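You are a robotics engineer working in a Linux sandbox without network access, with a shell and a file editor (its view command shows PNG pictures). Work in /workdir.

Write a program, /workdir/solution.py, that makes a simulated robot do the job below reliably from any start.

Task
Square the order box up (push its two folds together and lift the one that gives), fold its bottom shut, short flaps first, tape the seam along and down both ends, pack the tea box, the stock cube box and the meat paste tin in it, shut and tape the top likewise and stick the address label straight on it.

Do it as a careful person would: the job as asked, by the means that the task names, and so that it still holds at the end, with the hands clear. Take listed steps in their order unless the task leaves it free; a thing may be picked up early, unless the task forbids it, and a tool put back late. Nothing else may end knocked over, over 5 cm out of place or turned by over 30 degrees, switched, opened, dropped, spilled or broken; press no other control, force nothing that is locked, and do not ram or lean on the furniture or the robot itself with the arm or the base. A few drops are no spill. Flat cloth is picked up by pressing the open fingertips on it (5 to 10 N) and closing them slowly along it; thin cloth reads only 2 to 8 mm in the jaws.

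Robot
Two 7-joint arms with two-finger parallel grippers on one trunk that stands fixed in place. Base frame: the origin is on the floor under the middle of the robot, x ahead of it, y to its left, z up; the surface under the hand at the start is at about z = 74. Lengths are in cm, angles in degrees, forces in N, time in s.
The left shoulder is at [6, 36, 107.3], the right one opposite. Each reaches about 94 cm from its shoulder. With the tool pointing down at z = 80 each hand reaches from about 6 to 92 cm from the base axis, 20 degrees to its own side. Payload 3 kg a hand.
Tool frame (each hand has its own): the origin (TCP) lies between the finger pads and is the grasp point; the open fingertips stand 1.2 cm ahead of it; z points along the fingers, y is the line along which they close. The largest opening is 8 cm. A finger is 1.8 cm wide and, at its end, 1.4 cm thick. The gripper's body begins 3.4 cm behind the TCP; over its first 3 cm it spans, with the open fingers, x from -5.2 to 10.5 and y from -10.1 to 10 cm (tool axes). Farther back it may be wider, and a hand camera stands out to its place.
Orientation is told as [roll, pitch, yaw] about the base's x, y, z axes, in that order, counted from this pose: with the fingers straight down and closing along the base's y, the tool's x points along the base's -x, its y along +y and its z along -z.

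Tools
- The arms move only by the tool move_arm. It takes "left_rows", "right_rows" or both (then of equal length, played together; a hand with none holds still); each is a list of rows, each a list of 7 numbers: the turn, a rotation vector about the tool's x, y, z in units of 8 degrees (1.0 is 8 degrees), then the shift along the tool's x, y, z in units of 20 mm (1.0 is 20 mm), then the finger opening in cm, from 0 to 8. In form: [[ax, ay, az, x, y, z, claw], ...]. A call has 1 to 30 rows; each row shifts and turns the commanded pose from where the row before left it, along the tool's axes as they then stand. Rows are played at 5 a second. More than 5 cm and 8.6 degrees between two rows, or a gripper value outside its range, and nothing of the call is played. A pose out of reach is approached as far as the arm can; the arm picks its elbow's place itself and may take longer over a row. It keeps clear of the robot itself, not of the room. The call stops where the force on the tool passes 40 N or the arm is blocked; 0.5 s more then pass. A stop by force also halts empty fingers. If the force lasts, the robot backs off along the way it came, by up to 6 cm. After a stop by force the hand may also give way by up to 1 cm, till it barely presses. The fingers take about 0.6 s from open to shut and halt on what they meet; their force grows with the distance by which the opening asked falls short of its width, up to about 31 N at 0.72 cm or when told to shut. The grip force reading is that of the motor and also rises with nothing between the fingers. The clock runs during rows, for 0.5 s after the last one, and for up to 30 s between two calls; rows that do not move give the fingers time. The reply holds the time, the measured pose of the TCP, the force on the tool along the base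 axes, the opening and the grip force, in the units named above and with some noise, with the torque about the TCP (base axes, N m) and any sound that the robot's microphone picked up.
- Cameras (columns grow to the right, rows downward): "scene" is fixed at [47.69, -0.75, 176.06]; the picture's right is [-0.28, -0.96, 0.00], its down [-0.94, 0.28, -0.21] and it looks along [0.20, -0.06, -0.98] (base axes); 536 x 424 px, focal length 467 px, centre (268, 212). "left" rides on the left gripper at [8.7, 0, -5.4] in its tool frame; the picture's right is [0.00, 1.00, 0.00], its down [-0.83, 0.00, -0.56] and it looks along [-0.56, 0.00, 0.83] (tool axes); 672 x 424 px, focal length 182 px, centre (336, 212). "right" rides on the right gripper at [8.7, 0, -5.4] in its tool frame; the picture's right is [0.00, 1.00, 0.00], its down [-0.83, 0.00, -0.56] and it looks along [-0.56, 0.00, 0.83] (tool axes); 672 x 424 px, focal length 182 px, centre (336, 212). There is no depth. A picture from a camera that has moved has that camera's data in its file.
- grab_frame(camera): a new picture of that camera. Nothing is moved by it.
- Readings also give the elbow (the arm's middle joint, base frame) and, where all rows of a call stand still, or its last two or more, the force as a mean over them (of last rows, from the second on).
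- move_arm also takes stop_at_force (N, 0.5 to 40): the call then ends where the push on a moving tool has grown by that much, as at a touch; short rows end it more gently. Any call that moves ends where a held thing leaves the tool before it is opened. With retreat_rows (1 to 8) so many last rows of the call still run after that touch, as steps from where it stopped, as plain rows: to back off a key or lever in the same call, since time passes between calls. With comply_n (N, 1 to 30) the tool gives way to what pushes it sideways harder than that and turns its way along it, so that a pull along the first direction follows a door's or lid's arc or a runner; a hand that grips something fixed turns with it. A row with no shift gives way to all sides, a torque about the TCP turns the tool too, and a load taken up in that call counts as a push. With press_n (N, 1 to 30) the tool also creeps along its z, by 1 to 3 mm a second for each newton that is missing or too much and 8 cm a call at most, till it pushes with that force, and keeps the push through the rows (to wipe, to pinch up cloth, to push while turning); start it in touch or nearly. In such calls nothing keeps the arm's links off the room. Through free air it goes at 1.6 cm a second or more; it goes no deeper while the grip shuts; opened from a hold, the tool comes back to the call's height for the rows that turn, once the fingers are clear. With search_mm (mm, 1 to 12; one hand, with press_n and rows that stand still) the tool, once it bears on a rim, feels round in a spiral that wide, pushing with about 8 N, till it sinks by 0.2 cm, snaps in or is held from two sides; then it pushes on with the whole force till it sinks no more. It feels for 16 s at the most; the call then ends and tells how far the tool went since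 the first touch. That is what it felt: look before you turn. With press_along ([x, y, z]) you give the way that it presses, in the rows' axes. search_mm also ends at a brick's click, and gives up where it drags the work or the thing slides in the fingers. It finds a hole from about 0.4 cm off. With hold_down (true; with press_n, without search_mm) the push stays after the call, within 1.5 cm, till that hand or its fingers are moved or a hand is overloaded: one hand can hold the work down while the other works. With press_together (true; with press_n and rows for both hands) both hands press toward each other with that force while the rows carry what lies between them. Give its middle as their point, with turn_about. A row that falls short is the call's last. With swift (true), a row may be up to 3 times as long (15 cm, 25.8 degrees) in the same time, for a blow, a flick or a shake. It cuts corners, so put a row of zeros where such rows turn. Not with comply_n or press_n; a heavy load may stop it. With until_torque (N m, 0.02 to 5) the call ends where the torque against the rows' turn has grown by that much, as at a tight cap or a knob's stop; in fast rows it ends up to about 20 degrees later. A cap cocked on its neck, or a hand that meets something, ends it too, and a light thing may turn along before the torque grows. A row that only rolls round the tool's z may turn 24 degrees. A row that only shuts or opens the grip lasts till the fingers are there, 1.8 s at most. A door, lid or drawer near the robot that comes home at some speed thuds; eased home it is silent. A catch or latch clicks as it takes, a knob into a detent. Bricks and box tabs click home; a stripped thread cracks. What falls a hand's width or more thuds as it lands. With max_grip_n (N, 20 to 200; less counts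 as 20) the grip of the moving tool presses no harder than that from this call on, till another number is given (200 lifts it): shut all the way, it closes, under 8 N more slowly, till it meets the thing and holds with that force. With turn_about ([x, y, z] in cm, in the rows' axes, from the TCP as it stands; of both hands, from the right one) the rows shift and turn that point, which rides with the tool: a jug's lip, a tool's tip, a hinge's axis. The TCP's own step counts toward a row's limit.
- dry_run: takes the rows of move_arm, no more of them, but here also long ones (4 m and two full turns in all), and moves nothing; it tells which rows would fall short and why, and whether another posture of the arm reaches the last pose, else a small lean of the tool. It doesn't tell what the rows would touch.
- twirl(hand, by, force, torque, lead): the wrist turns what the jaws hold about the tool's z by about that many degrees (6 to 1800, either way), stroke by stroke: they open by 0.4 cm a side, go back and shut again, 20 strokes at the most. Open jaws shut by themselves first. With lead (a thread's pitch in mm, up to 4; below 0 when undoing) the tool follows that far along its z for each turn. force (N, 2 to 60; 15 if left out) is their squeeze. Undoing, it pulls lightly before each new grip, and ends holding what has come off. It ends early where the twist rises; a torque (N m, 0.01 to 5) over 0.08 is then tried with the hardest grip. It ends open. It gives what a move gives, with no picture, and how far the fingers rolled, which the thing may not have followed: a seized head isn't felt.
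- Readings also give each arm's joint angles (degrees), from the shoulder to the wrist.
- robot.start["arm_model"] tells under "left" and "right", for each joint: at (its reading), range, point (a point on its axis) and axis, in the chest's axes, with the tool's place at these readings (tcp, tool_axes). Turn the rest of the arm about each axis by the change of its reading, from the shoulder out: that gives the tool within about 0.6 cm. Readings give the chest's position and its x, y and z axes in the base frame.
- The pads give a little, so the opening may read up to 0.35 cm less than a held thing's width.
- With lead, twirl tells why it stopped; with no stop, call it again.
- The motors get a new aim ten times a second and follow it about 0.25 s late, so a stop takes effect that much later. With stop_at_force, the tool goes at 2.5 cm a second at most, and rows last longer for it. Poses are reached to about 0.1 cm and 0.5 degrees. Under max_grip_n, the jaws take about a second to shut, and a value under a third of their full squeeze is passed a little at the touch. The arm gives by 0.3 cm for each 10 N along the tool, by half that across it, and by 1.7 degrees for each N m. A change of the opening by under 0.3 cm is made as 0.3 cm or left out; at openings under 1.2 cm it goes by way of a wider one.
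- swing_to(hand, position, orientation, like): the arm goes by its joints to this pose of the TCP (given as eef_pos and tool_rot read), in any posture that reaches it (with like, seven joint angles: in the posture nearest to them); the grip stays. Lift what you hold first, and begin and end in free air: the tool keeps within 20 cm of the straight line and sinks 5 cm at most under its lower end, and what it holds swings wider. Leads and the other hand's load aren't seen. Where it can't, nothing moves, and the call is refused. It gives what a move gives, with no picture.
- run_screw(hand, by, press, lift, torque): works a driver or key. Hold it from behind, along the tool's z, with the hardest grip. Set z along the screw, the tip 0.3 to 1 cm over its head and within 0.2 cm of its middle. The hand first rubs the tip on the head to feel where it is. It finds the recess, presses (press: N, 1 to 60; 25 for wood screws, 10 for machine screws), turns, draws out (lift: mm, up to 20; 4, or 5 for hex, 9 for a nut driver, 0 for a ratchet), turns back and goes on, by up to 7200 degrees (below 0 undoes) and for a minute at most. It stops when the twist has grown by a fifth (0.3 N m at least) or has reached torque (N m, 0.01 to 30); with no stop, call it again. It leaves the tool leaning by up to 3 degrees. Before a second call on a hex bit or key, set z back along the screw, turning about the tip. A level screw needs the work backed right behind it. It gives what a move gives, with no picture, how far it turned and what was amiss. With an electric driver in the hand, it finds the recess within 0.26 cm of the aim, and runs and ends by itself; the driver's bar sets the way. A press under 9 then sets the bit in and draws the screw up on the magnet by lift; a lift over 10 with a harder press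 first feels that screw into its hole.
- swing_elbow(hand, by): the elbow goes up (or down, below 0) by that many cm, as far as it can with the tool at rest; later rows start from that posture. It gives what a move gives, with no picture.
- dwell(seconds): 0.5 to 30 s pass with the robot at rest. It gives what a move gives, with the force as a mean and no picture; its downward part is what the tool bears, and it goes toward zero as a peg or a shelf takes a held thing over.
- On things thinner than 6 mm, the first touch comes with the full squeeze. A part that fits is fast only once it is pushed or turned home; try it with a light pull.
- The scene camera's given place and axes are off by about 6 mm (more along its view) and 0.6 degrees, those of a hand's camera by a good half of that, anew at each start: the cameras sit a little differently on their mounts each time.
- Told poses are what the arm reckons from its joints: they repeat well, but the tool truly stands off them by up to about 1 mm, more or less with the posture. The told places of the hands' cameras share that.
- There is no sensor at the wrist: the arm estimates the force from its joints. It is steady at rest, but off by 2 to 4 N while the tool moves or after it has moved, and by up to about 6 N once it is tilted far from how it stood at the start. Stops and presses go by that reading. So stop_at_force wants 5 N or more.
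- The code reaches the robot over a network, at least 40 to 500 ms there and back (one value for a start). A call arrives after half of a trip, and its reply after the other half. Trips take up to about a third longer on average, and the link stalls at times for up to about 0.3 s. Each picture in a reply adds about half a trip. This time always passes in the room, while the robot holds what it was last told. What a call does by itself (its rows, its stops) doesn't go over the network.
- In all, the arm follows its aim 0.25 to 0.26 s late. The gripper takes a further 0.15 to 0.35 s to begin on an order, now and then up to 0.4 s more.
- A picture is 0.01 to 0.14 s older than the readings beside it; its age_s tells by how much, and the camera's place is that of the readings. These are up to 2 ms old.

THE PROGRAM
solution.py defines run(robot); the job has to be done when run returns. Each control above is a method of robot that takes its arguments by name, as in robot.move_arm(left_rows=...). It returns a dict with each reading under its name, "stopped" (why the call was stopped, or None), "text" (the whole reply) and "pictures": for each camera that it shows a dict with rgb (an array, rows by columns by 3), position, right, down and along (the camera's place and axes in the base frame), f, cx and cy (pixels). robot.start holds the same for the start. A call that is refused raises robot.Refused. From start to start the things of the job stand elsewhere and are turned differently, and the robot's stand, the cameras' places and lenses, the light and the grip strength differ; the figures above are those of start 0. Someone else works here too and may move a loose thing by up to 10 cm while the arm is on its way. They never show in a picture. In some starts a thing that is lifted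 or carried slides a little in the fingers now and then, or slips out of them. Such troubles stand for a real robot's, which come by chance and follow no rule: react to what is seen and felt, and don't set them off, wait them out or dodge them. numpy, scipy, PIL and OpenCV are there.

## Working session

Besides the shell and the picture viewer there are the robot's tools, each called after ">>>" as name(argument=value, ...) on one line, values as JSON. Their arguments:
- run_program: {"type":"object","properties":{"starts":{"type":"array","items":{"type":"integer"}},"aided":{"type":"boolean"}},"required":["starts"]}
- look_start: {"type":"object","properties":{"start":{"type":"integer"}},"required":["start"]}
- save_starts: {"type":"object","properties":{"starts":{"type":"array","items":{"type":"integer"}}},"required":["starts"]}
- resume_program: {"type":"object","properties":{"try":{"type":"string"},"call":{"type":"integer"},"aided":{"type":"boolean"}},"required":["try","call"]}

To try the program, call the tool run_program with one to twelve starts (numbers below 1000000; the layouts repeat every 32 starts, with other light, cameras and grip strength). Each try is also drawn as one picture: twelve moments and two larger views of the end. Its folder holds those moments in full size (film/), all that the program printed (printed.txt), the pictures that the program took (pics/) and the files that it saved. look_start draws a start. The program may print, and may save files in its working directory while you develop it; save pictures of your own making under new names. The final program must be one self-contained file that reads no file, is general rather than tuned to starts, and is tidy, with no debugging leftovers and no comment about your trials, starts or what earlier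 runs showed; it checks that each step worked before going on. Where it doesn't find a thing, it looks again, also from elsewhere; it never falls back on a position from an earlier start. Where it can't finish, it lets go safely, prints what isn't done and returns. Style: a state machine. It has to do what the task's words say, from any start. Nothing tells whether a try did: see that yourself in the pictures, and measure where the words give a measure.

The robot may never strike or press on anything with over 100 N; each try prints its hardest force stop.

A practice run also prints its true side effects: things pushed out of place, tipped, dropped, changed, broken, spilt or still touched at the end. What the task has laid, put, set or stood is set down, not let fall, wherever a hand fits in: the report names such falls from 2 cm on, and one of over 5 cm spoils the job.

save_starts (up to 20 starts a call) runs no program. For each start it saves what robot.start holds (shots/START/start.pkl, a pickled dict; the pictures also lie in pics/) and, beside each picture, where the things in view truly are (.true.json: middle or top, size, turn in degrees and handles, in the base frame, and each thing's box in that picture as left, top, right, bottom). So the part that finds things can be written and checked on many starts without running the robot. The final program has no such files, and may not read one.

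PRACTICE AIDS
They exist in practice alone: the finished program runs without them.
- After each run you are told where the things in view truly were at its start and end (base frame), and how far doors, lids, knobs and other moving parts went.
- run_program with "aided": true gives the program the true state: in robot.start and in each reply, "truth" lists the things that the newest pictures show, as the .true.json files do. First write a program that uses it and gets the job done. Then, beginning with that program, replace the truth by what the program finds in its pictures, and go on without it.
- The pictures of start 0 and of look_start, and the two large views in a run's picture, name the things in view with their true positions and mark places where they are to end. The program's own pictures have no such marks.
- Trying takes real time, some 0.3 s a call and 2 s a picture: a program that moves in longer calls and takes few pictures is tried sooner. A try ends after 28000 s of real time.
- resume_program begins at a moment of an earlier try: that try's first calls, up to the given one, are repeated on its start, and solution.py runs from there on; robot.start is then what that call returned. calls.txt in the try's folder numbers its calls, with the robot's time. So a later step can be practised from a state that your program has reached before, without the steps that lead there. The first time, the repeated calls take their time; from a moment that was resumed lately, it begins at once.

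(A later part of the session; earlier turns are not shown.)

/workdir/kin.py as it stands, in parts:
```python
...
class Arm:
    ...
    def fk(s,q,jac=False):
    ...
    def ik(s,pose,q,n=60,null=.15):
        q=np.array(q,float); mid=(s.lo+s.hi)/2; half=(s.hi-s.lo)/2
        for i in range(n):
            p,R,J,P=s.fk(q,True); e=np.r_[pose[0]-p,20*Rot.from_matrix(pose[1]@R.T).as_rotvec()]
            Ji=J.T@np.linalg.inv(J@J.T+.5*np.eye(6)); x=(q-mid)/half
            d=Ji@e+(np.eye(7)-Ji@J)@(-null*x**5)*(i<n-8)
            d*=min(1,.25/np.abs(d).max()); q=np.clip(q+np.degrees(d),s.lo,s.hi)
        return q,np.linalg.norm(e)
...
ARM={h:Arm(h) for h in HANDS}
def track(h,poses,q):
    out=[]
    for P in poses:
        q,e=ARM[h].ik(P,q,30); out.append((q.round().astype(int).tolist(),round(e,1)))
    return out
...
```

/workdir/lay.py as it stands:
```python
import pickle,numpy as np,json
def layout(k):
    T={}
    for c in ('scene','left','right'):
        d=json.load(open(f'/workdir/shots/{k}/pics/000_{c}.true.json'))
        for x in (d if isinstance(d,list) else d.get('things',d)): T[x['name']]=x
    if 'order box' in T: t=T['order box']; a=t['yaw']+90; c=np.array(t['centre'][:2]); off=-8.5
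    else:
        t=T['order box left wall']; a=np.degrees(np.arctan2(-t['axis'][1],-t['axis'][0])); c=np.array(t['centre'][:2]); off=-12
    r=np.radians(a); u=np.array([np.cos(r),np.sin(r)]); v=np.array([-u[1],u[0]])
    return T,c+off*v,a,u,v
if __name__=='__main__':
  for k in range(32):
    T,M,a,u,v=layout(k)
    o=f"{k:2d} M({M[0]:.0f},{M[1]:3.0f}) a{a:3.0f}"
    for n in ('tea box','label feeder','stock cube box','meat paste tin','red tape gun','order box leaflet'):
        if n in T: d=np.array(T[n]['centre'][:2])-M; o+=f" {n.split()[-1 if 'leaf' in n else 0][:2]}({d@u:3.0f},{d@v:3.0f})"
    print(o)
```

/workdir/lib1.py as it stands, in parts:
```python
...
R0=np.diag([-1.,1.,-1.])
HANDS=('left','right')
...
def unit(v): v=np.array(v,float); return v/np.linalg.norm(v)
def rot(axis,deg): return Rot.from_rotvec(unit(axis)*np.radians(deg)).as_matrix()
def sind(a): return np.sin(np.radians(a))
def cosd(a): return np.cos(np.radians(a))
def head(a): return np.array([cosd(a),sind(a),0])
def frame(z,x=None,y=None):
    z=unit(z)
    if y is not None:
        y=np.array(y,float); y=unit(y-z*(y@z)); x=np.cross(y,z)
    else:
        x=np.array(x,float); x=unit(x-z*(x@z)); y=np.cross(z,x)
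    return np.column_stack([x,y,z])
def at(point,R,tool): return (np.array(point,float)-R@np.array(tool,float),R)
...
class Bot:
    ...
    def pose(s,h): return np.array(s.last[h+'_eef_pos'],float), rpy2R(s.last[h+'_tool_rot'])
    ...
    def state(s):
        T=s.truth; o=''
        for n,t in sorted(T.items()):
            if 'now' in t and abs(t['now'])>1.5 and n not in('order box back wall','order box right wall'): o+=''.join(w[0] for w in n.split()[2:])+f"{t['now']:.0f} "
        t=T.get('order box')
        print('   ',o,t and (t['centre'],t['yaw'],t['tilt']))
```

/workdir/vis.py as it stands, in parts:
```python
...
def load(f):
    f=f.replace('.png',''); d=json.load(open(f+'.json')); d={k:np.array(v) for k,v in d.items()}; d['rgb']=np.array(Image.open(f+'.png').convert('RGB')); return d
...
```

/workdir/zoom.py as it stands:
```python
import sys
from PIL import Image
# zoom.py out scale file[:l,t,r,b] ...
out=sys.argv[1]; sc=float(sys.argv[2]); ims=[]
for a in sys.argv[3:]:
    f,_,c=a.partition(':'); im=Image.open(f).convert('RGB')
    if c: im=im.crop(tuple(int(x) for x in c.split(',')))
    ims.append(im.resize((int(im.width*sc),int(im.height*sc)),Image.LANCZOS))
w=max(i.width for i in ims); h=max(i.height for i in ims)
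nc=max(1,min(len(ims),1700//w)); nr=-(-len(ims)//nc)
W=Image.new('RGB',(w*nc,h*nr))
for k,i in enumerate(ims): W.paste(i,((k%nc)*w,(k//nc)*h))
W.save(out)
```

View /workdir/start0/pics/000_scene.png

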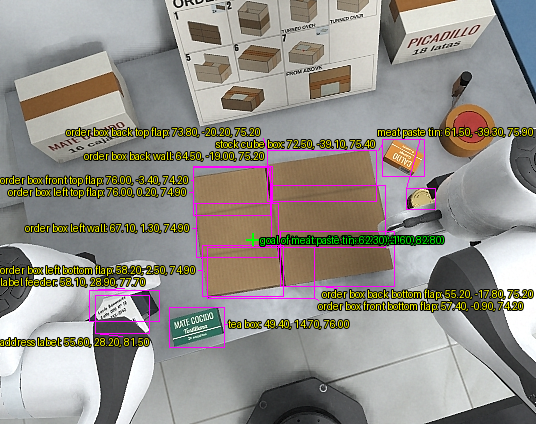

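```bash
cd /workdir; python lay.py; cat shots/2/pics/000_scene.true.json | python -c "
import json,sys
d=json.load(sys.stdin)
for x in (d if isinstance(d,list) else d.get('things',d)): print(json.dumps(x))
"; nproc
```

```text
 0 M(66,-11) a -7 te(-19, 23) la(-12, 38) st( 10,-28) me( -1,-29)
 1 M(73, -5) a -3 te( -2, 26) la( -6, 40) st( 11,-25) me(-10,-25) re( 14,-40)
 2 M(68, -4) a 12 te(  1, 31) la( 21, 27) st( -3,-31) me(-17,-23)
 3 M(60,-14) a  6 te( -1, 34) la( 27, 27) st(  8,-24) me( -8,-28) re(  2,-46)
 4 M(62,-17) a 13 te( -2, 30) la( 21, 30) st(  1,-24) me(-18,-22) re( -6,-40)
 5 M(72, -5) a  9 te( 12, 45) la(  7, 29) st(  7,-27) me( -9,-26) re(  4,-42)
 6 M(63,  1) a -4 te(-13, 43) la(  9, 40) st(  1,-29) me( -8,-23) le( 32, -4)
 7 M(71,-17) a  7 te(  4, 26) st( -8,-24) me(-18,-17)
 8 M(74,-19) a  0 te( -9, 29) la(  9, 37) st(  8,-25) me( -8,-25)
 9 M(69, -2) a  3 te( -3, 28) la( 16, 35) st( 10,-25) me(-10,-24) re( -0,-38)
10 M(64, -9) a  0 te( -3, 31) la(  9, 37) st(  2,-28) me( -8,-27) re(  3,-41)
11 M(63,-12) a -1 te( -2, 40) la( 14, 33) st(  8,-24) me( -7,-26)
12 M(57,-21) a  5 te(  1, 31) la( 10, 43) st(  6,-26) me( -4,-25) re( 10,-44)
13 M(68,  1) a  0 te(-13, 42) la(  9, 37) st( 12,-25) me( -9,-28)
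14 M(66,  5) a -2 te( -1, 29) la( 14, 31) st( 15,-26) me(  4,-27)
15 M(74, -4) a  0 te( 16, 25) la(  9, 37) st( 11,-25) me(  0,-27) re(  3,-41)
16 M(73,-22) a 15 te( -6, 38) la( 19, 34) st(-23,  1) me(-25, -8) re(-10,-34)
17 M(61,-22) a -4 te( -4, 36) la( 17, 38) st(  4,-24) me( 21,-19) re(  6,-42)
18 M(68,-11) a  5 te(  0, 28) la( 25, 36) st( 10,-25) me( -3,-23) re(  4,-44)
19 M(74, -9) a -0 te( -8, 41) la(  9, 37) st(  5,-26) me( -7,-26)
20 M(68,-20) a 10 te( -4, 34) la( 19, 35) st(-15,-25) me(-20, -8)
21 M(68, -4) a  0 te( -9, 40) la(  9, 37) st( -4,-25) me(-15,-27) re(  3,-41)
22 M(66, -9) a  6 te( 15, 26) la(  8, 41) st( -6,-28) me( 10,-28) re( -2,-44)
23 M(67,-20) a  7 te(-11, 30) la( 12, 30) st(  2,-27) me(-12,-28) re( -5,-44)
24 M(62, -3) a 12 te( -1, 35) la( 16, 35) st( -8,-26) me(-17,-26) re( -2,-47)
25 M(64,-14) a -0 te(  3, 25) la(  9, 37) st(  9,-25) me( -9,-28) re(  3,-41)
26 M(64, -4) a -0 te( -7, 30) la(  9, 37) st(  2,-28) me( -8,-25)
27 M(66,-10) a 18 te( 14, 32) la( 28, 22) st(  6,-29) me( -9,-24)
28 M(68,-12) a-11 te(-14, 36) la(  7, 36) st(  9,-25) me( -5,-29) re( 13,-43)
29 M(72,-11) a  0 te(-13, 33) la( -1, 31) st(  2,-25) me( -6,-23) re(  6,-43)
30 M(60, -9) a-14 te(-15, 39) la( 13, 34) st( 17,-22) me( -2,-28)
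31 M(64,  2) a  6 te( -8, 35) la( 11, 30) st(-11,-33) me(  9,-32) re( -2,-48)
{"name": "order box", "centre": [66.0, 3.9, 74.2], "size": [24.0, 10.1, 0.4], "yaw": -78.0, "tilt": 0, "foot_top_z": [74.0, 74.3]}
{"name": "tea box", "centre": [62.3, 26.2, 76.0], "size": [10.0, 5.5, 4.0], "yaw": -25.0, "tilt": 0, "foot_top_z": [74.0, 78.0], "box": [121, 178, 181, 219]}
{"name": "order box inside", "top": [61.6, 3.0, 82.8], "size": [22.8, 15.8], "yaw": -78.0}
{"name": "stock cube box", "centre": [71.2, -34.9, 75.4], "size": [7.5, 4.8, 2.8], "yaw": -179.0, "tilt": 0, "foot_top_z": [74.0, 76.8], "box": [436, 294, 492, 349]}
{"name": "meat paste tin", "centre": [55.9, -30.9, 75.9], "size": [5.4, 5.4, 3.8], "yaw": -151.0, "tilt": 0, "foot_top_z": [74.0, 77.8], "box": [361, 338, 406, 389]}
{"name": "address label", "centre": [80.3, 27.4, 81.5], "size": [7.6, 11.4, 0.0], "yaw": -104.0, "tilt": 0, "foot_top_z": [81.4, 81.6], "box": [180, 129, 245, 155]}
{"name": "order box left wall", "centre": [65.3, 7.3, 74.9], "moves": "turns", "axis": [-0.98, -0.2, 0.0], "pivot": [67.0, -1.0, 75.0], "now": 2.0, "shut_open": [90.0, 0.0], "box": [177, 209, 283, 259]}
{"name": "order box left bottom flap", "centre": [56.5, 5.5, 74.9], "handles": [[53.6, 2.1, 75.0]], "moves": "turns", "axis": [0.2, -0.98, 0.03], "pivot": [60.7, 6.4, 74.9], "now": 0.0, "shut_open": [90.0, 0.0], "box": [147, 233, 255, 287]}
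{"name": "order box left top flap", "centre": [74.1, 9.1, 74.9], "handles": [[77.5, 9.8, 74.9]], "moves": "turns", "axis": [-0.2, 0.98, -0.03], "pivot": [69.9, 8.2, 74.9], "now": 0.0, "shut_open": [90.0, 0.0], "box": [209, 190, 305, 231]}
{"name": "order box back bottom flap", "centre": [60.2, -14.7, 75.2], "handles": [[57.6, -19.2, 75.2]], "moves": "turns", "axis": [0.2, -0.98, 0.0], "pivot": [64.5, -13.8, 75.2], "now": 0.0, "shut_open": [90.0, 0.0], "box": [229, 260, 390, 343]}
{"name": "order box right bottom flap", "centre": [61.3, -18.0, 74.5], "handles": [[57.4, -16.0, 74.4]], "moves": "turns", "axis": [-0.2, 0.98, -0.03], "pivot": [65.5, -17.2, 74.5], "now": -0.0, "shut_open": [90.0, 0.0], "box": [268, 305, 391, 341]}
{"name": "label feeder", "centre": [82.8, 26.7, 77.7], "size": [12.0, 11.8, 7.5], "yaw": -104.0, "tilt": 0, "foot_top_z": [74.0, 81.5], "box": [188, 123, 262, 186]}
{"name": "order box back wall", "centre": [69.4, -12.8, 75.2], "moves": "turns", "axis": [-0.98, -0.2, 0.0], "pivot": [71.8, -24.5, 75.0], "now": 178.0, "shut_open": [90.0, 0.0], "box": [255, 230, 415, 309]}
{"name": "order box front bottom flap", "centre": [56.8, 2.0, 74.2], "handles": [[52.6, 5.1, 74.2]], "moves": "turns", "axis": [-0.2, 0.98, 0.0], "pivot": [61.0, 2.9, 74.2], "now": 0.0, "shut_open": [90.0, 0.0], "box": [146, 259, 267, 308]}
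{"name": "order box right wall", "centre": [70.1, -16.2, 74.5], "moves": "turns", "axis": [-0.98, -0.2, 0.0], "pivot": [68.4, -7.9, 74.3], "now": 2.0, "shut_open": [90.0, 0.0], "box": [393, 275, 414, 309]}
{"name": "order box front top flap", "centre": [75.2, 5.7, 74.2], "handles": [[78.6, 6.4, 74.2]], "moves": "turns", "axis": [0.2, -0.98, 0.0], "pivot": [71.0, 4.9, 74.2], "now": 0.0, "shut_open": [90.0, 0.0], "box": [285, 212, 305, 230]}
2
```

```bash
cd /workdir; sed -n '/^def run/,$p' runs/019_start2/solution.py; ls v | head -80; ls runs | tail -5; ls runs/030_start2 runs/030_start2/film
```

```text
def run(robot):
    b=Bot(robot); b.quiet=True; b.pic('scene'); b.pic('left')
    t=b.truth['order box']; u=head(t['yaw']+90); v=np.cross(Z,u); th=b.truth['order box left wall']['now']
    c=np.array(t['centre']); c[2]=74
    M=c-8.85*cosd(th)*v
    TILT=15; H=10.5; R1=-35
    def K(m,roll,gap,uu=u):
        vv=np.cross(Z,uu); out=[]
        for s in (1,-1):
            R=rot(vv,roll)@frame(-s*vv*cosd(TILT)-Z*sind(TILT),x=Z)
            out.append(at(m+s*(12.35+gap)*vv,R,[.9,0,1.2]))
        return out
    o=robot.dry_run(left_rows=[[0,0,5,0,0,-5,4]]); print(o.keys(),o['text'])
    b.move([(b.cmd['left'][0]+12*Z,b.cmd['left'][1])],[(b.cmd['right'][0]+12*Z,b.cmd['right'][1])]); b.joints()
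    for h,(p,R) in zip(HANDS,K(M+26*Z,R1,6)):
        o=b.note(robot.swing_to(hand=h,position=p.tolist(),orientation=Rot.from_matrix(R@R0).as_euler('xyz',degrees=True).tolist())); b.cmd[h]=(p,R); b.show(h)
    b.joints()
    both(b,[K(M+(H-1)*Z,R1,5)],v=2,claw=5); rep(b,'beside'); b.joints()
    both(b,[K(M+(H-1)*Z,R1,2),K(M+H*Z,R1,0)],v=.5); rep(b,'touch')
    both(b,[K(M+H*Z,R1,-.5)],v=.5); rep(b,'clamp')
    both(b,[K(M+20*Z,R1,-.5)],v=1.5); rep(b,'lift')
    both(b,[K(M+20*Z,a,-.5,X) for a in range(R1,R1+91,6)],v=1.5); rep(b,'turned'); b.joints()
    both(b,[K(M+13.7*Z,R1+90,-.5,X)],v=.7); rep(b,'stood')
    both(b,[K(M+13.7*Z,R1+90,3,X)],v=.3); rep(b,'released')
    both(b,[K(M+33*Z,R1+90,6,X)]); rep(b,'up')
a.png
b.png
c.png
m0.png
m1.png
026_start2
027_start2
028_start2
029_start2
030_start2
runs/030_start2:
calls.txt
film
film.png
pics
printed.txt
solution.py

runs/030_start2/film:
00_187s.png
01_197s.png
02_208s.png
03_220s.png
04_235s.png
05_250s.png
06_250s.png
07_263s.png
08_263s.png
09_274s.png
10_276s.png
11_276s.png
```

```bash
cd /workdir; for c in left right; do cat shots/2/pics/000_$c.true.json | python -c "
import json,sys
d=json.load(sys.stdin)
for x in (d if isinstance(d,list) else d.get('things',d)):
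    if 'order box' not in x['name'] or 'leaf' in x['name']: print(json.dumps(x))
"; done; python -c "
import pickle
S=pickle.load(open('shots/2/start.pkl','rb'))
print(S.keys()); print(S['arm_model']['left']); print(S['pictures']['left'].keys()); print(S['text'][:1500])
"
```

```text
{"name": "tea box", "centre": [62.3, 26.2, 76.0], "size": [10.0, 5.5, 4.0], "yaw": -25.0, "tilt": 0, "foot_top_z": [74.0, 78.0], "box": [339, 116, 394, 183]}
{"name": "stock cube box", "centre": [71.2, -34.9, 75.4], "size": [7.5, 4.8, 2.8], "yaw": -179.0, "tilt": 0, "foot_top_z": [74.0, 76.8], "box": [45, 172, 109, 209]}
{"name": "meat paste tin", "centre": [55.9, -30.9, 75.9], "size": [5.4, 5.4, 3.8], "yaw": -151.0, "tilt": 0, "foot_top_z": [74.0, 77.8], "box": [0, 92, 63, 132]}
{"name": "address label", "centre": [80.3, 27.4, 81.5], "size": [7.6, 11.4, 0.0], "yaw": -104.0, "tilt": 0, "foot_top_z": [81.4, 81.6], "box": [341, 218, 392, 262]}
{"name": "label feeder", "centre": [82.8, 26.7, 77.7], "size": [12.0, 11.8, 7.5], "yaw": -104.0, "tilt": 0, "foot_top_z": [74.0, 81.5], "box": [330, 209, 394, 270]}
{"name": "tea box", "centre": [62.3, 26.2, 76.0], "size": [10.0, 5.5, 4.0], "yaw": -25.0, "tilt": 0, "foot_top_z": [74.0, 78.0], "box": [529, 118, 617, 179]}
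{"name": "stock cube box", "centre": [71.2, -34.9, 75.4], "size": [7.5, 4.8, 2.8], "yaw": -179.0, "tilt": 0, "foot_top_z": [74.0, 76.8], "box": [268, 172, 296, 206]}
{"name": "meat paste tin", "centre": [55.9, -30.9, 75.9], "size": [5.4, 5.4, 3.8], "yaw": -151.0, "tilt": 0, "foot_top_z": [74.0, 77.8], "box": [272, 100, 306, 135]}
{"name": "address label", "centre": [80.3, 27.4, 81.5], "size": [7.6, 11.4, 0.0], "yaw": -104.0, "tilt": 0, "foot_top_z": [81.4, 81.6], "box": [514, 210, 580, 252]}
{"name": "label feeder", "centre": [82.8, 26.7, 77.7], "size": [12.0, 11.8, 7.5], "yaw": -104.0, "tilt": 0, "foot_top_z": [74.0, 81.5], "box": [480, 204, 574, 259]}
dict_keys(['stopped', 'text', 'clock', 'left_eef_pos', 'left_tool_rot', 'left_wrist_force', 'left_torque', 'left_width', 'left_grasp_force', 'left_joint angles', 'left_elbow', 'right_eef_pos', 'right_tool_rot', 'right_wrist_force', 'right_torque', 'right_width', 'right_grasp_force', 'right_joint angles', 'right_elbow', 'chest position', 'chest axes', 'pictures', 'arm_model'])
{'at': [10.49, 6.03, 4.62, 114.99, -0.58, 59.02, 15.37], 'range': [[-164.0, 164.0], [-99.0, 99.0], [-164.0, 164.0], [6.0, 174.0], [-164.0, 164.0], [-33.0, 179.0], [-209.0, 119.0]], 'point': [[6.0, 36.0, 0.0], [6.0, 36.0, 0.0], [9.26, 35.4, 31.43], [17.18, 33.25, 30.56], [53.04, 23.48, 17.86], [53.04, 23.48, 17.86], [61.52, 21.15, 7.16]], 'axis': [[0.0, 0.0, -1.0], [0.182, 0.9833, 0.0], [-0.1032, 0.0191, -0.9945], [0.2602, 0.9655, -0.0085], [-0.8266, 0.2273, 0.5149], [0.2652, 0.9642, 0.0001], [0.0001, -0.0002, 1.0]], 'slides': [False, False, False, False, False, False, False], 'tcp': [61.52, 21.15, -2.84], 'tool_axes': [[-1.0, 0.0003, 0.0001], [0.0003, 1.0, 0.0002], [-0.0001, 0.0002, -1.0]]}
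dict_keys(['position', 'right', 'down', 'along', 'f', 'cx', 'cy', 'age_s', 'rgb'])
clock: 0.0
left_eef_pos: [61.52, 21.13, 104.45]
left_tool_rot: [0.0, 0.0, 0.0]
left_wrist_force: [0.0, 0.0, 0.0]
left_torque: [0.0, 0.0, 0.0]
left_width: 8.0
left_grasp_force: 0.1
left_joint angles: [10.5, 6.0, 4.6, 115.0, -0.6, 59.0, 15.4]
left_elbow: [17.21, 33.2, 137.9]
right_eef_pos: [60.28, -22.57, 108.66]
right_tool_rot: [-0.1, 0.0, 0.0]
right_wrist_force: [0.0, 0.0, 0.0]
right_torque: [0.0, 0.0, 0.0]
right_width: 8.0
right_grasp_force: 0.1
right_joint angles: [9.4, 1.4, 4.6, 114.5, -0.2, 64.2, 14.1]
right_elbow: [14.7, -33.88, 138.7]
chest position: [-0.01, 0.01, 107.3]
chest axes: [[1.0, -0.0004, 0.0], [0.0004, 1.0, 0.0], [0.0, 0.0, 1.0]]
```

```bash
cd /workdir; python zoom.py v/a.png 2.2 shots/2/pics/000_scene.png:270,0,536,200 shots/0/pics/000_scene.png:150,0,420,140; python zoom.py v/b.png 1.25 shots/2/pics/000_left.png shots/2/pics/000_right.png
```

```text
(no output)
```

View /workdir/v/a.png

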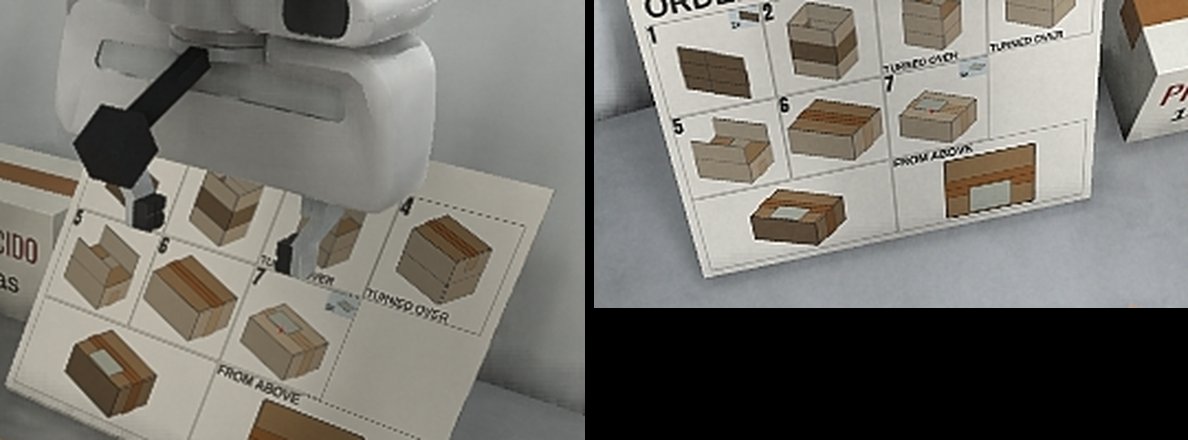

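View /workdir/v/b.png

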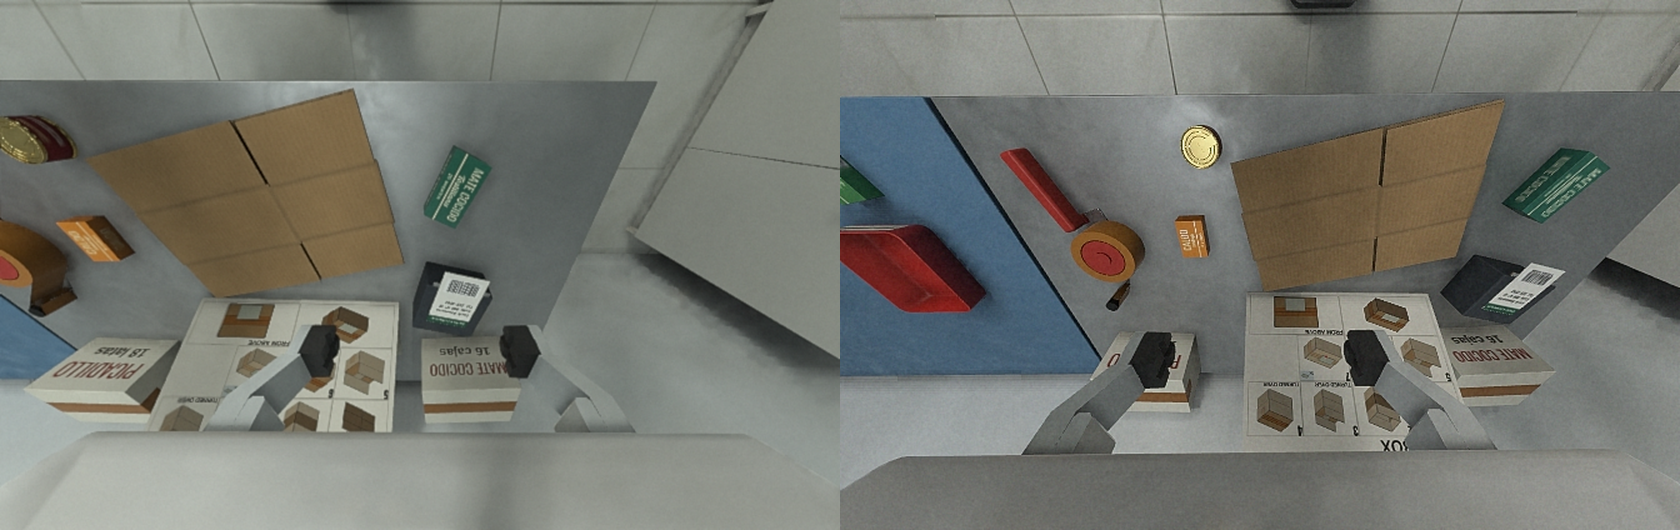

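```bash
cd /workdir; cat > k1.py <<'E'
from kin import *
print({h:S['arm_model'][h]['range'][-1] for h in HANDS})
def path(h,poses,q,name,every=1):
    P=[];p,R=ARM[h].fk(q)
    marks=[]
    for pp,Q in poses:
        rv=Rot.from_matrix(R.T@Q).as_rotvec(); n=max(1,int(max(np.linalg.norm(pp-p)/6,np.degrees(np.linalg.norm(rv))/12)))
        P+=[(p+(pp-p)*i/n,R@Rot.from_rotvec(rv*i/n).as_matrix()) for i in range(1,n+1)]; p,R=pp,Q; marks.append(len(P)-1)
    T=track(h,P,q); print(name,h,'maxerr',max(e for _,e in T))
    for m in marks[::every]: print('    ',T[m])
    return T[-1][0]
q0=[10,6,4,115,0,59,15]
for yaw in (-10,):
  M=np.array([64,-7,74.]); e=head(yaw); l=np.cross(Z,e)
  for h,s in zip(HANDS,(1,-1)):
    ready=(M+[-12,22*s,39],rot(Y,-20)@R0)
    def K(z,roll,tilt,gap=0):
        R=rot(l,roll)@frame(-s*l*cosd(tilt)-Z*sind(tilt),x=-Z*cosd(tilt)+s*l*sind(tilt))
        return (M+z*Z+s*(10+gap)*l,R)
    path(h,[ready,K(30,0,45,5),K(11.5,0,45),K(21,0,45),K(21,45,30),K(21,90,0),K(21,135,-30),K(21,180,-35),K(7.4,180,-35),K(30,180,-35,5),ready],q0,'upright')
    for sx in (1,-1): path(h,[ready,(M+28*Z,frame(-Z,x=sx*l)),(M+3*Z,frame(-Z,x=sx*l))],q0,f'pack cam {sx}',2)
    o=-s*e
    path(h,[ready,(M+25*Z+18*o,rot(np.cross(Z,o),12)@frame(-Z,x=s*l*cosd(28)+o*sind(28))),(M+8*Z+14*o,frame(-Z,x=s*l*cosd(28)+o*sind(28)))],q0,'short')
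E
python k1.py
```

```text
{'left': [-209.0, 119.0], 'right': [-209.0, 119.0]}
upright left maxerr 0.0
     ([15, -19, 11, 135, -7, 45, 30], np.float64(0.0))
     ([24, 22, -10, 99, 54, 68, -112], np.float64(0.0))
     ([24, 39, -3, 98, 64, 53, -124], np.float64(0.0))
     ([24, 30, -5, 100, 59, 58, -116], np.float64(0.0))
     ([14, 47, -1, 78, 63, 93, -80], np.float64(0.0))
     ([5, 43, 9, 97, 87, 85, -49], np.float64(0.0))
     ([5, 28, 16, 112, 95, 48, -6], np.float64(0.0))
     ([11, 32, 9, 100, 62, 59, 58], np.float64(0.0))
     ([12, 47, 9, 96, 67, 54, 48], np.float64(0.0))
     ([11, 23, 2, 100, 60, 69, 63], np.float64(0.0))
     ([23, -18, 4, 135, -11, 46, 33], np.float64(0.0))
pack cam 1 left maxerr 0.0
     ([15, -19, 11, 135, -7, 45, 30], np.float64(0.0))
     ([28, 55, 11, 81, -13, 46, -57], np.float64(0.0))
pack cam -1 left maxerr 0.0
     ([15, -19, 11, 135, -7, 45, 30], np.float64(0.0))
     ([72, 70, -50, 77, 57, 60, 91], np.float64(0.0))
short left maxerr 0.0
     ([15, -19, 11, 135, -7, 45, 30], np.float64(0.0))
     ([28, 5, 18, 128, -14, 38, -16], np.float64(0.0))
     ([26, 32, 16, 116, -15, 34, -19], np.float64(0.0))
upright right maxerr 0.0
     ([8, -27, 2, 143, -4, 44, 11], np.float64(0.0))
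     ([44, 5, -40, 125, 60, 57, -113], np.float64(0.0))
     ([39, 29, -29, 121, 86, 54, -134], np.float64(0.0))
     ([42, 17, -33, 123, 74, 53, -122], np.float64(0.0))
     ([26, 31, -28, 109, 78, 92, -92], np.float64(0.0))
     ([14, 28, -16, 123, 102, 91, -59], np.float64(0.0))
     ([15, 13, -5, 132, 115, 51, -15], np.float64(0.0))
     ([13, 16, -5, 124, 78, 54, 50], np.float64(0.0))
     ([10, 33, -1, 119, 87, 52, 35], np.float64(0.0))
     ([8, 5, -6, 126, 68, 61, 59], np.float64(0.0))
     ([8, -27, 2, 143, -4, 44, 11], np.float64(0.0))
pack cam 1 right maxerr 0.0
     ([8, -27, 2, 143, -4, 44, 11], np.float64(0.0))
     ([75, 65, -56, 98, 66, 56, 92], np.float64(0.0))
pack cam -1 right maxerr 0.0
     ([8, -27, 2, 143, -4, 44, 11], np.float64(0.0))
     ([24, 43, 3, 103, -4, 34, -51], np.float64(0.0))
short right maxerr 3.6
     ([8, -27, 2, 143, -4, 44, 11], np.float64(0.0))
     ([15, 59, 5, 39, 1, 90, -89], np.float64(3.6))
     ([19, 58, 2, 66, -3, 56, -87], np.float64(0.0))
```

```bash
cd /workdir; cat > k2.py <<'E'
from kin import *
A=ARM['right']
def slack(pose,q):
    d=unit(pose[0]-np.array([6,-36,107.3]))
    for s in np.arange(-8,16,1.):
        q,e=A.ik((pose[0]+s*d,pose[1]),q,25,null=0.02)
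        if e>.1: return s-1
    return 16
for Mx,My,yaw in ((64,-7,0),(64,-7,-10),(64,-7,-20),(62,-7,-10),(62,0,-10),(64,0,-15),(64,-15,-10),(67,-6,0),(60,0,-10)):
    M=np.array([Mx,My,74.]); e=head(yaw); l=np.cross(Z,e)
    G=lambda x,z,t: at(M+x*e+z*Z,rot(l,-t)@frame(l,x=Z),[-17.25,-3.3,0])
    R=frame(-Z,x=-l*cosd(28)+e*sind(28)); ty=-np.sign(R[:,1]@e)
    f=lambda z,lean: at(M+z*Z+13.5*e-2*l,rot(l,lean)@R,[0,ty*5.4,1.2])
    print(Mx,My,yaw,'gun',slack(G(12.7,20.2,0),[-12,44,9,94,83,89,42]),slack(G(15,13.5,0),[-12,44,9,94,83,89,42]),'flap',[slack(f(z,ln),[19,58,2,66,-3,56,-87]) for z,ln in ((21,0),(16,0),(16,8))])
E
python k2.py; python - <<'E'
from lay import *
for k in range(32):
    T,M,a,u,v=layout(k)
    print(k,np.round(M).astype(int).tolist(),[ (n.split()[-2][:2],np.round(T[n]['centre'][:2]).astype(int).tolist(),int(T[n]['yaw'])) for n in ('tea box','label feeder','stock cube box','meat paste tin','red tape gun') if n in T], T['tea box']['foot_top_z'][0])
E
```

```text
64 -7 0 gun 6.0 3.0 flap [np.float64(-2.0), np.float64(-2.0), np.float64(-5.0)]
64 -7 -10 gun 10.0 7.0 flap [np.float64(-1.0), np.float64(0.0), np.float64(-3.0)]
64 -7 -20 gun 13.0 11.0 flap [np.float64(1.0), np.float64(1.0), np.float64(-1.0)]
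62 -7 -10 gun 12.0 9.0 flap [np.float64(1.0), np.float64(2.0), np.float64(-1.0)]
62 0 -10 gun 10.0 8.0 flap [np.float64(-2.0), np.float64(-1.0), np.float64(-4.0)]
64 0 -15 gun 10.0 8.0 flap [np.float64(-2.0), np.float64(-2.0), np.float64(-5.0)]
64 -15 -10 gun 10.0 8.0 flap [np.float64(2.0), np.float64(2.0), np.float64(-1.0)]
67 -6 0 gun 3.0 0.0 flap [np.float64(-5.0), np.float64(-5.0), np.float64(-8.0)]
60 0 -10 gun 12.0 10.0 flap [np.float64(0.0), np.float64(1.0), np.float64(-2.0)]
0 [66, -11] [('te', [49, 15], -91), ('la', [58, 29], -74), ('cu', [72, -39], 44), ('pa', [62, -39], 168)] 74.0
1 [73, -5] [('te', [72, 21], -172), ('la', [69, 36], -52), ('cu', [83, -31], -84), ('pa', [61, -29], -83), ('ta', [85, -45], 4)] 74.0
2 [68, -4] [('te', [62, 26], -25), ('la', [83, 27], -104), ('cu', [71, -35], -179), ('pa', [56, -31], -151)] 74.0
3 [60, -14] [('te', [54, 20], 1), ('la', [84, 16], -84), ('cu', [70, -37], 3), ('pa', [54, -42], 104), ('ta', [66, -59], -5)] 74.0
4 [62, -17] [('te', [54, 12], -19), ('la', [76, 17], -88), ('cu', [69, -40], 12), ('pa', [50, -42], -101), ('ta', [65, -58], -5)] 74.0
5 [72, -5] [('te', [77, 41], 133), ('la', [74, 25], -78), ('cu', [82, -30], 27), ('pa', [67, -32], -68), ('ta', [82, -46], -2)] 74.0
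6 [63, 1] [('te', [53, 44], -25), ('la', [75, 40], -117), ('cu', [62, -28], 156), ('pa', [53, -22], -85)] 74.0
7 [71, -17] [('te', [72, 9], -6), ('cu', [66, -43], 24), ('pa', [55, -37], -89)] 74.0
8 [74, -19] [('te', [65, 10], -168), ('la', [82, 18], -90), ('cu', [82, -44], 167), ('pa', [65, -44], 93)] 74.0
9 [69, -2] [('te', [64, 26], 160), ('la', [83, 34], -59), ('cu', [81, -26], 6), ('pa', [61, -27], -90), ('ta', [71, -40], -4)] 74.0
10 [64, -9] [('te', [60, 22], -101), ('la', [72, 28], -90), ('cu', [66, -36], -4), ('pa', [55, -36], -54), ('ta', [67, -50], 10)] 74.0
11 [63, -12] [('te', [62, 28], 120), ('la', [78, 21], -112), ('cu', [71, -36], 149), ('pa', [56, -38], -24)] 74.0
12 [57, -21] [('te', [55, 10], -171), ('la', [63, 23], -80), ('cu', [65, -46], 30), ('pa', [55, -46], -16), ('ta', [70, -64], 10)] 74.0
13 [68, 1] [('te', [55, 43], -164), ('la', [77, 38], -90), ('cu', [80, -24], -77), ('pa', [60, -28], -90)] 74.0
14 [66, 5] [('te', [66, 33], -123), ('la', [81, 35], -98), ('cu', [80, -22], 24), ('pa', [69, -23], -109)] 74.0
15 [74, -4] [('te', [89, 21], -167), ('la', [82, 33], -90), ('cu', [85, -29], -149), ('pa', [74, -31], -178), ('ta', [77, -45], 10)] 74.0
16 [73, -22] [('te', [57, 13], 18), ('la', [83, 16], -90), ('cu', [50, -27], -180), ('pa', [51, -36], -25), ('ta', [72, -57], -2)] 74.0
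17 [61, -22] [('te', [60, 14], -125), ('la', [81, 15], -109), ('cu', [64, -47], 10), ('pa', [81, -43], 9), ('ta', [64, -65], 17)] 74.0
18 [68, -11] [('te', [66, 17], 7), ('la', [90, 27], -122), ('cu', [80, -35], -53), ('pa', [67, -34], 91), ('ta', [76, -54], 21)] 74.0
19 [74, -9] [('te', [66, 32], -16), ('la', [82, 28], -90), ('cu', [79, -36], 12), ('pa', [67, -35], -43)] 74.0
20 [68, -20] [('te', [58, 13], 69), ('la', [80, 18], -105), ('cu', [57, -47], -10), ('pa', [49, -31], 5)] 74.0
21 [68, -4] [('te', [60, 36], -26), ('la', [77, 33], -90), ('cu', [64, -29], 14), ('pa', [54, -31], 51), ('ta', [72, -45], 10)] 74.0
22 [66, -9] [('te', [78, 19], -174), ('la', [69, 33], -61), ('cu', [63, -38], 0), ('pa', [79, -36], 77), ('ta', [68, -53], 19)] 74.0
23 [67, -20] [('te', [53, 9], -30), ('la', [75, 12], -57), ('cu', [73, -46], -82), ('pa', [59, -49], 9), ('ta', [68, -64], 13)] 74.0
24 [62, -3] [('te', [54, 31], 177), ('la', [70, 34], -73), ('cu', [60, -30], -154), ('pa', [51, -32], -87), ('ta', [70, -49], 26)] 74.0
25 [64, -14] [('te', [67, 11], 17), ('la', [72, 23], -90), ('cu', [72, -39], 161), ('pa', [54, -42], -90), ('ta', [67, -55], 10)] 74.0
26 [64, -4] [('te', [56, 26], -145), ('la', [72, 33], -90), ('cu', [66, -32], -4), ('pa', [56, -29], -40)] 74.0
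27 [66, -10] [('te', [70, 24], -80), ('la', [85, 19], -56), ('cu', [81, -36], -80), ('pa', [65, -36], -168)] 74.0
28 [68, -12] [('te', [61, 26], -29), ('la', [81, 22], -64), ('cu', [72, -38], -148), ('pa', [57, -40], 148), ('ta', [72, -57], 9)] 74.0
29 [72, -11] [('te', [58, 23], 95), ('la', [71, 21], -73), ('cu', [74, -36], -1), ('pa', [65, -34], 1), ('ta', [78, -53], 9)] 74.0
30 [60, -9] [('te', [56, 33], 21), ('la', [81, 21], -76), ('cu', [72, -34], 7), ('pa', [51, -36], -71)] 74.0
31 [64, 2] [('te', [52, 37], 32), ('la', [72, 33], -90), ('cu', [56, -32], 10), ('pa', [76, -29], 79), ('ta', [67, -45], 10)] 74.0
```

```bash
cd /workdir; head -c 900 runs/019_start2/calls.txt; echo ...; tail -n 22 runs/019_start2/calls.txt | cut -c1-110; cat runs/030_start2/printed.txt | cut -c1-200; python - <<'E'
from lay import *
for k in (1,3):
    T,M,a,u,v=layout(k); print(T['red tape gun']); 
print([n for n in T])
E
```

```text
1 3.2 s move_arm
2 5.6 s move_arm
3 9.6 s move_arm
4 9.7 s grab_frame
5 16.3 s move_arm
6 17.9 s move_arm
7 18.0 s grab_frame
8 22.9 s move_arm
9 23.0 s grab_frame
10 26.2 s move_arm
11 26.4 s grab_frame
12 27.8 s move_arm
13 27.9 s grab_frame
14 28.1 s grab_frame
15 28.2 s dry_run
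16 29.4 s move_arm
17 32.6 s swing_to
18 36.0 s swing_to
19 38.4 s move_arm
20 38.5 s grab_frame
21 41.3 s move_arm
22 41.4 s grab_frame
23 42.3 s move_arm
24 42.4 s grab_frame
25 44.4 s move_arm
26 44.5 s grab_frame
27 48.6 s move_arm
28 48.7 s grab_frame
29 51.1 s move_arm
30 51.2 s grab_frame
31 54.3 s move_arm
32 54.4 s grab_frame
33 56.0 s move_arm
34 56.1 s grab_frame
...
13 27.9 s grab_frame
14 28.1 s grab_frame
15 28.2 s dry_run
16 29.4 s move_arm
17 32.6 s swing_to
18 36.0 s swing_to
19 38.4 s move_arm
20 38.5 s grab_frame
21 41.3 s move_arm
22 41.4 s grab_frame
23 42.3 s move_arm
24 42.4 s grab_frame
25 44.4 s move_arm
26 44.5 s grab_frame
27 48.6 s move_arm
28 48.7 s grab_frame
29 51.1 s move_arm
30 51.2 s grab_frame
31 54.3 s move_arm
32 54.4 s grab_frame
33 56.0 s move_arm
34 56.1 s grab_frame
242 l[68.9,0.5,94.3] F[2,-1,0] w6.0 stopped in row 4 (left hand): the force on the tool changed by as much as was asked; the c
243 l[69.0,0.5,94.3] F[2,-1,5] w6.0 
   >> heard: rip
254 r[38.6,-6.1,100.4] F[5,1,4] w2.2 
257 r[36.8,-6.0,98.8] F[5,1,-1] w2.2 
260 r[37.9,-6.1,98.8] F[1,1,-2] w2.2 
wall -12.881192782382577
263 r[38.0,-6.0,93.8] F[5,1,-2] w2.2 
   down t263 F [2 0 6] [ 5  1 -2]     bbf90 fbf90 lbf90 lw88 rbf90  ([67.8, -15.0, 87.6], 3.0, 90)
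266 r[39.8,-6.1,97.3] F[5,1,-4] w2.2 
268 r[41.8,-6.0,99.6] F[4,2,-5] w2.2 
269 r[43.5,-6.1,101.0] F[3,2,-4] w2.2 
271 r[45.0,-6.0,102.0] F[5,3,-2] w2.2 
   >> heard: snap
272 r[46.5,-6.0,102.9] F[2,1,-3] w2.2 
274 r[44.7,-6.1,102.9] F[6,1,-2] w2.2 
   away t274 F [2 0 6] [ 6  1 -2]     bbf90 fbf90 lbf90 lw88 rbf90  ([67.9, -15.0, 87.6], 3.0, 90)
276 r[41.6,-6.1,102.8] F[6,1,-4] w2.2 
   away t276 F [2 0 6] [ 6  1 -4]     bbf90 fbf90 lbf90 lw88 rbf90  ([67.9, -15.0, 87.6], 3.0, 90)
{'name': 'red tape gun', 'centre': [84.7, -45.1, 76.9], 'size': [30.7, 12.5, 5.8], 'yaw': 4.0, 'tilt': 0, 'foot_top_z': [74.0, 79.8], 'handles': [[75.6, -47.5, 76.9]], 'box': [204, 204, 281, 288]}
{'name': 'red tape gun', 'centre': [66.1, -59.2, 76.9], 'size': [30.7, 12.5, 5.8], 'yaw': -5.0, 'tilt': 0, 'foot_top_z': [74.0, 79.8], 'handles': [[56.7, -60.2, 76.9]], 'box': [140, 181, 235, 301]}
['tea box', 'order box inside', 'stock cube box', 'meat paste tin', 'address label', 'order box back bottom flap', 'order box back wall', 'order box left bottom flap', 'order box left wall', 'order box front bottom flap', 'order box back top flap', 'order box left top flap', 'order box front top flap', 'label feeder', 'red tape gun']
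```

View /workdir/runs/030_start2/film.png

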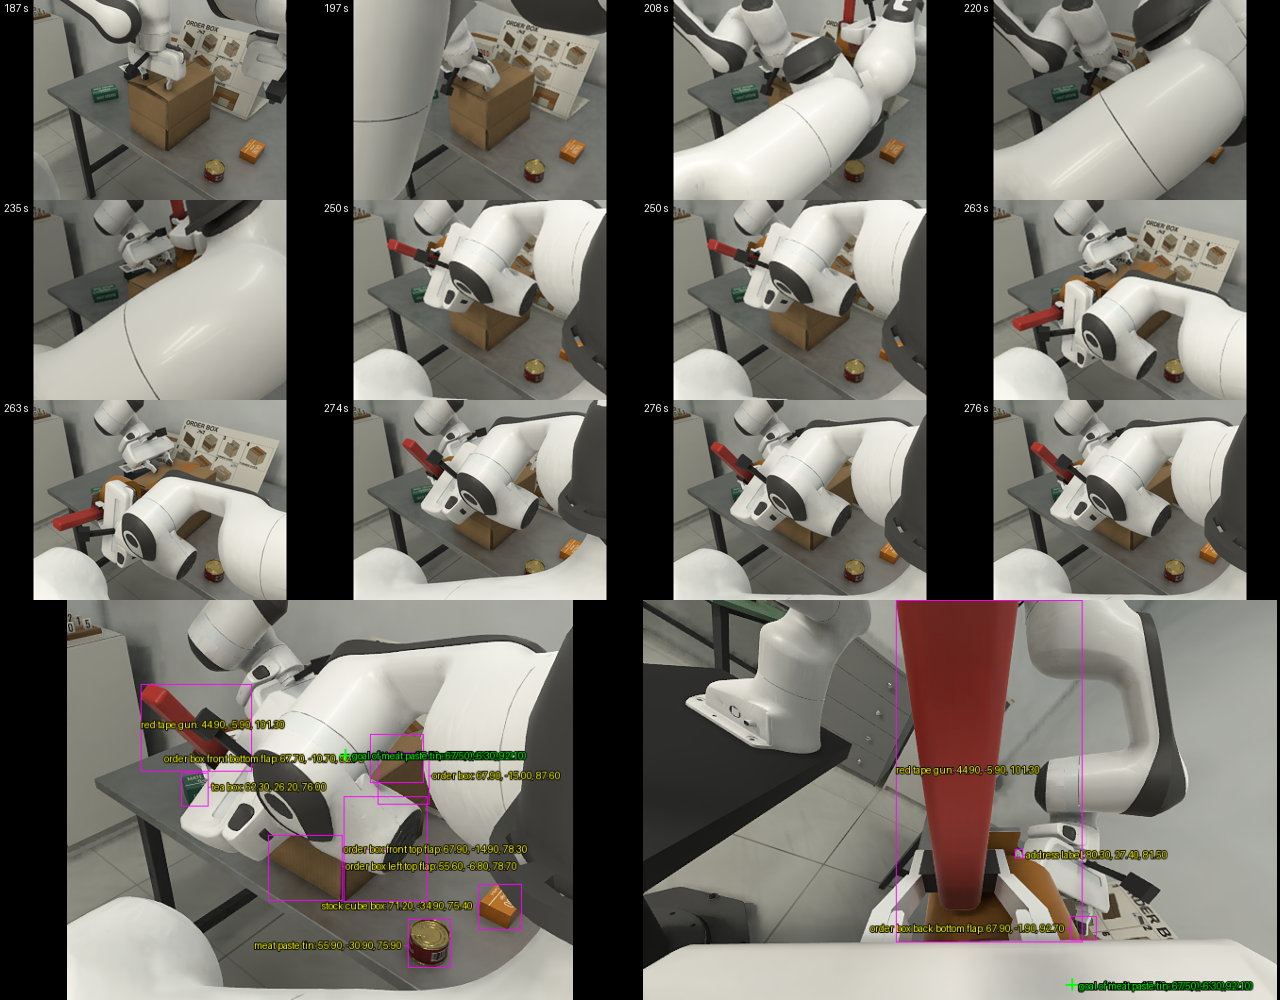

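```bash
mkdir -p /workdir/src && cd /workdir/src && cat > a_base.py <<'E'
"""Erect, fill, tape and label the order box with two arms.

The job is a state machine (class Job). Each state looks with the hand cameras,
acts, checks the result and names the next state.

A pose is a pair (position, axes): the TCP in the base frame and a matrix whose
columns are the tool's x, y and z. Lengths are in cm, angles in degrees.
"""
from dataclasses import dataclass, replace
from itertools import product

import cv2
import numpy as np
from scipy.optimize import least_squares
from scipy.spatial.transform import Rotation

X, Y, Z = np.eye(3)
TABLE = 74.0
SIDE = {'left': 1, 'right': -1}
SHOULDER = {hand: np.array([6.0, 36.0 * side, 107.3]) for hand, side in SIDE.items()}
TOOL_DOWN = np.diag([-1.0, 1.0, -1.0])

# The order box.
LENGTH, WIDTH, WALL, FLAP, BOARD = 24.0, 17.0, 10.1, 8.5, 0.35
HALF_LENGTH, HALF_WIDTH = LENGTH / 2 + BOARD, WIDTH / 2 + BOARD
TUBE = WALL + 2 * FLAP

# The tape gun: its roller in the tool frame of the hand that holds it.
ROLLER, ROLLER_RADIUS = np.array([-17.25, -3.3, 0.0]), 1.25
HANDLE_WIDTH = 2.2


class Setback(Exception):
    """A step has not worked."""


def check(condition, trouble):
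    if not condition:
        raise Setback(trouble)


# ---------------------------------------------------------------- geometry

def sind(angle):
    return np.sin(np.radians(angle))


def cosd(angle):
    return np.cos(np.radians(angle))


def unit(vector):
    return np.asarray(vector, float) / np.linalg.norm(vector)


def heading(angle):
    return np.array([cosd(angle), sind(angle), 0.0])


def bearing(vector):
    return np.degrees(np.arctan2(vector[1], vector[0]))


def wrap(angle, period=360):
    return (angle + period / 2) % period - period / 2


def rot(axis, angle):
    return Rotation.from_rotvec(unit(axis) * np.radians(angle)).as_matrix()


def axes(z, x):
    """Tool axes with the fingers along z and the camera's side toward x."""
    z = unit(z)
    x = unit(x - z * (x @ z))
    return np.column_stack([x, np.cross(z, x), z])


def placing(tool_point, point, tool_axes):
    """The pose that brings a point of the tool to a point of the room."""
    return point - tool_axes @ np.asarray(tool_point, float), tool_axes


def shifted(pose, shift):
    return pose[0] + shift, pose[1]


def turn_between(start, end):
    return Rotation.from_matrix(start.T @ end).as_rotvec()


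@dataclass
class Spot:
    """A place on the table with a direction."""
    x: float
    y: float
    yaw: float

    @property
    def centre(self):
        return np.array([self.x, self.y, TABLE])

    @property
    def along(self):
        return heading(self.yaw)

    @property
    def across(self):
        return heading(self.yaw + 90)

    def point(self, along=0.0, across=0.0, up=0.0):
        return self.centre + along * self.along + across * self.across + up * Z

    def distance(self, other):
        return np.hypot(self.x - other.x, self.y - other.y)


# ------------------------------------------------------------------ motion

class Arms:
    """Turns paths of poses into rows and keeps the latest readings."""

    def __init__(self, robot):
        self.robot = robot
        self.reading = robot.start
        self.claw = {hand: 8.0 for hand in SIDE}
        self.aim = {hand: self.pose(hand) for hand in SIDE}
        self.heard = ''

    def pose(self, hand):
        turn = Rotation.from_euler('xyz', self.reading[hand + '_tool_rot'], degrees=True)
        return np.array(self.reading[hand + '_eef_pos'], float), turn.as_matrix() @ TOOL_DOWN

    def point(self, hand, tool_point):
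        position, tool_axes = self.pose(hand)
        return position + tool_axes @ tool_point

    def force(self, hand):
        return np.array(self.reading[hand + '_wrist_force'], float)

    def width(self, hand):
        return self.reading[hand + '_width']

    def sync(self, *hands):
        for hand in hands:
            self.aim[hand] = self.pose(hand)

    def rows(self, hand, poses):
        rows, (position, tool_axes) = [], self.aim[hand]
        for next_position, next_axes in poses:
            turn = np.degrees(turn_between(tool_axes, next_axes)) / 8
            shift = tool_axes.T @ (next_position - position) / 2
            rows.append([*turn.tolist(), *shift.tolist(), float(self.claw[hand])])
            position, tool_axes = next_position, next_axes
        return rows

    def subdivide(self, path, step, turn):
        """One pose a row for each hand, at most step cm and turn degrees apart."""
        fine = {hand: [] for hand in path[0]}
        last = self.aim
        for poses in path:
            shifts = {hand: poses[hand][0] - last[hand][0] for hand in fine}
            turns = {hand: turn_between(last[hand][1], poses[hand][1]) for hand in fine}
            count = int(np.ceil(max(max(np.linalg.norm(shifts[hand]) / step,
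                                        np.degrees(np.linalg.norm(turns[hand])) / turn, 0.5)
                                    for hand in fine) - 1e-6))
            for hand, k in product(fine, np.arange(1, count + 1) / count):
                fine[hand].append((last[hand][0] + k * shifts[hand],
                                   last[hand][1] @ Rotation.from_rotvec(k * turns[hand]).as_matrix()))
            last = poses
        return fine

    def move(self, path, step=4.5, turn=8.0, claw=None, **options):
        """Play a list of {hand: pose}. Returns False if the move was stopped."""
        fine = self.subdivide(path, step, turn)
        if claw is not None:
            self.claw.update(dict.fromkeys(fine, claw))
        self.heard = ''
        for first in range(0, len(next(iter(fine.values()))), 30):
            part = {hand: poses[first:first + 30] for hand, poses in fine.items()}
            rows = {hand + '_rows': self.rows(hand, poses) for hand, poses in part.items()}
            self.reading = self.robot.move_arm(**rows, **options)
            self.heard += ' '.join(line for line in self.reading['text'].splitlines() if line.startswith('heard'))
            self.aim = {**self.aim, **{hand: poses[-1] for hand, poses in part.items()}}
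            short = any(np.linalg.norm(self.pose(hand)[0] - self.aim[hand][0]) > 2.0 for hand in part)
            if self.reading['stopped'] or short:
                self.sync(*part)
                return False
        return True

    def go(self, hand, *poses, **options):
        return self.move([{hand: pose} for pose in poses], **options)

    def shift(self, shifts, **options):
        return self.move([{hand: shifted(self.aim[hand], by) for hand, by in shifts.items()}], **options)

    def travel(self, path, **options):
        """A move through free air, which has to arrive."""
        self.sync(*path[0])
        check(self.move(path, **options), 'an arm did not reach its place')

    def grip(self, hand, opening, **options):
        self.go(hand, self.aim[hand], self.aim[hand], claw=opening, **options)
        return self.width(hand)

    def reaches(self, hand, *poses):
        return bool(self.robot.dry_run(**{hand + '_rows': self.rows(hand, poses)})['every row is in reach'])
E
cd /workdir; grep -n "every row" -r runs/019_start2/printed.txt | cut -c1-600; grep -rn "heard" runs/02*/printed.txt | head -5
```

```text
1:dict_keys(['stopped', 'text', 'every row is in reach', 'truth', 'pictures']) every row is in reach
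runs/025_start2/printed.txt:1:   >> heard: rip
runs/025_start2/printed.txt:6:   >> heard: rip, rip
runs/026_start2/printed.txt:1:   >> heard: rip
runs/026_start2/printed.txt:6:   >> heard: rip
runs/026_start2/printed.txt:8:   >> heard: rip
```

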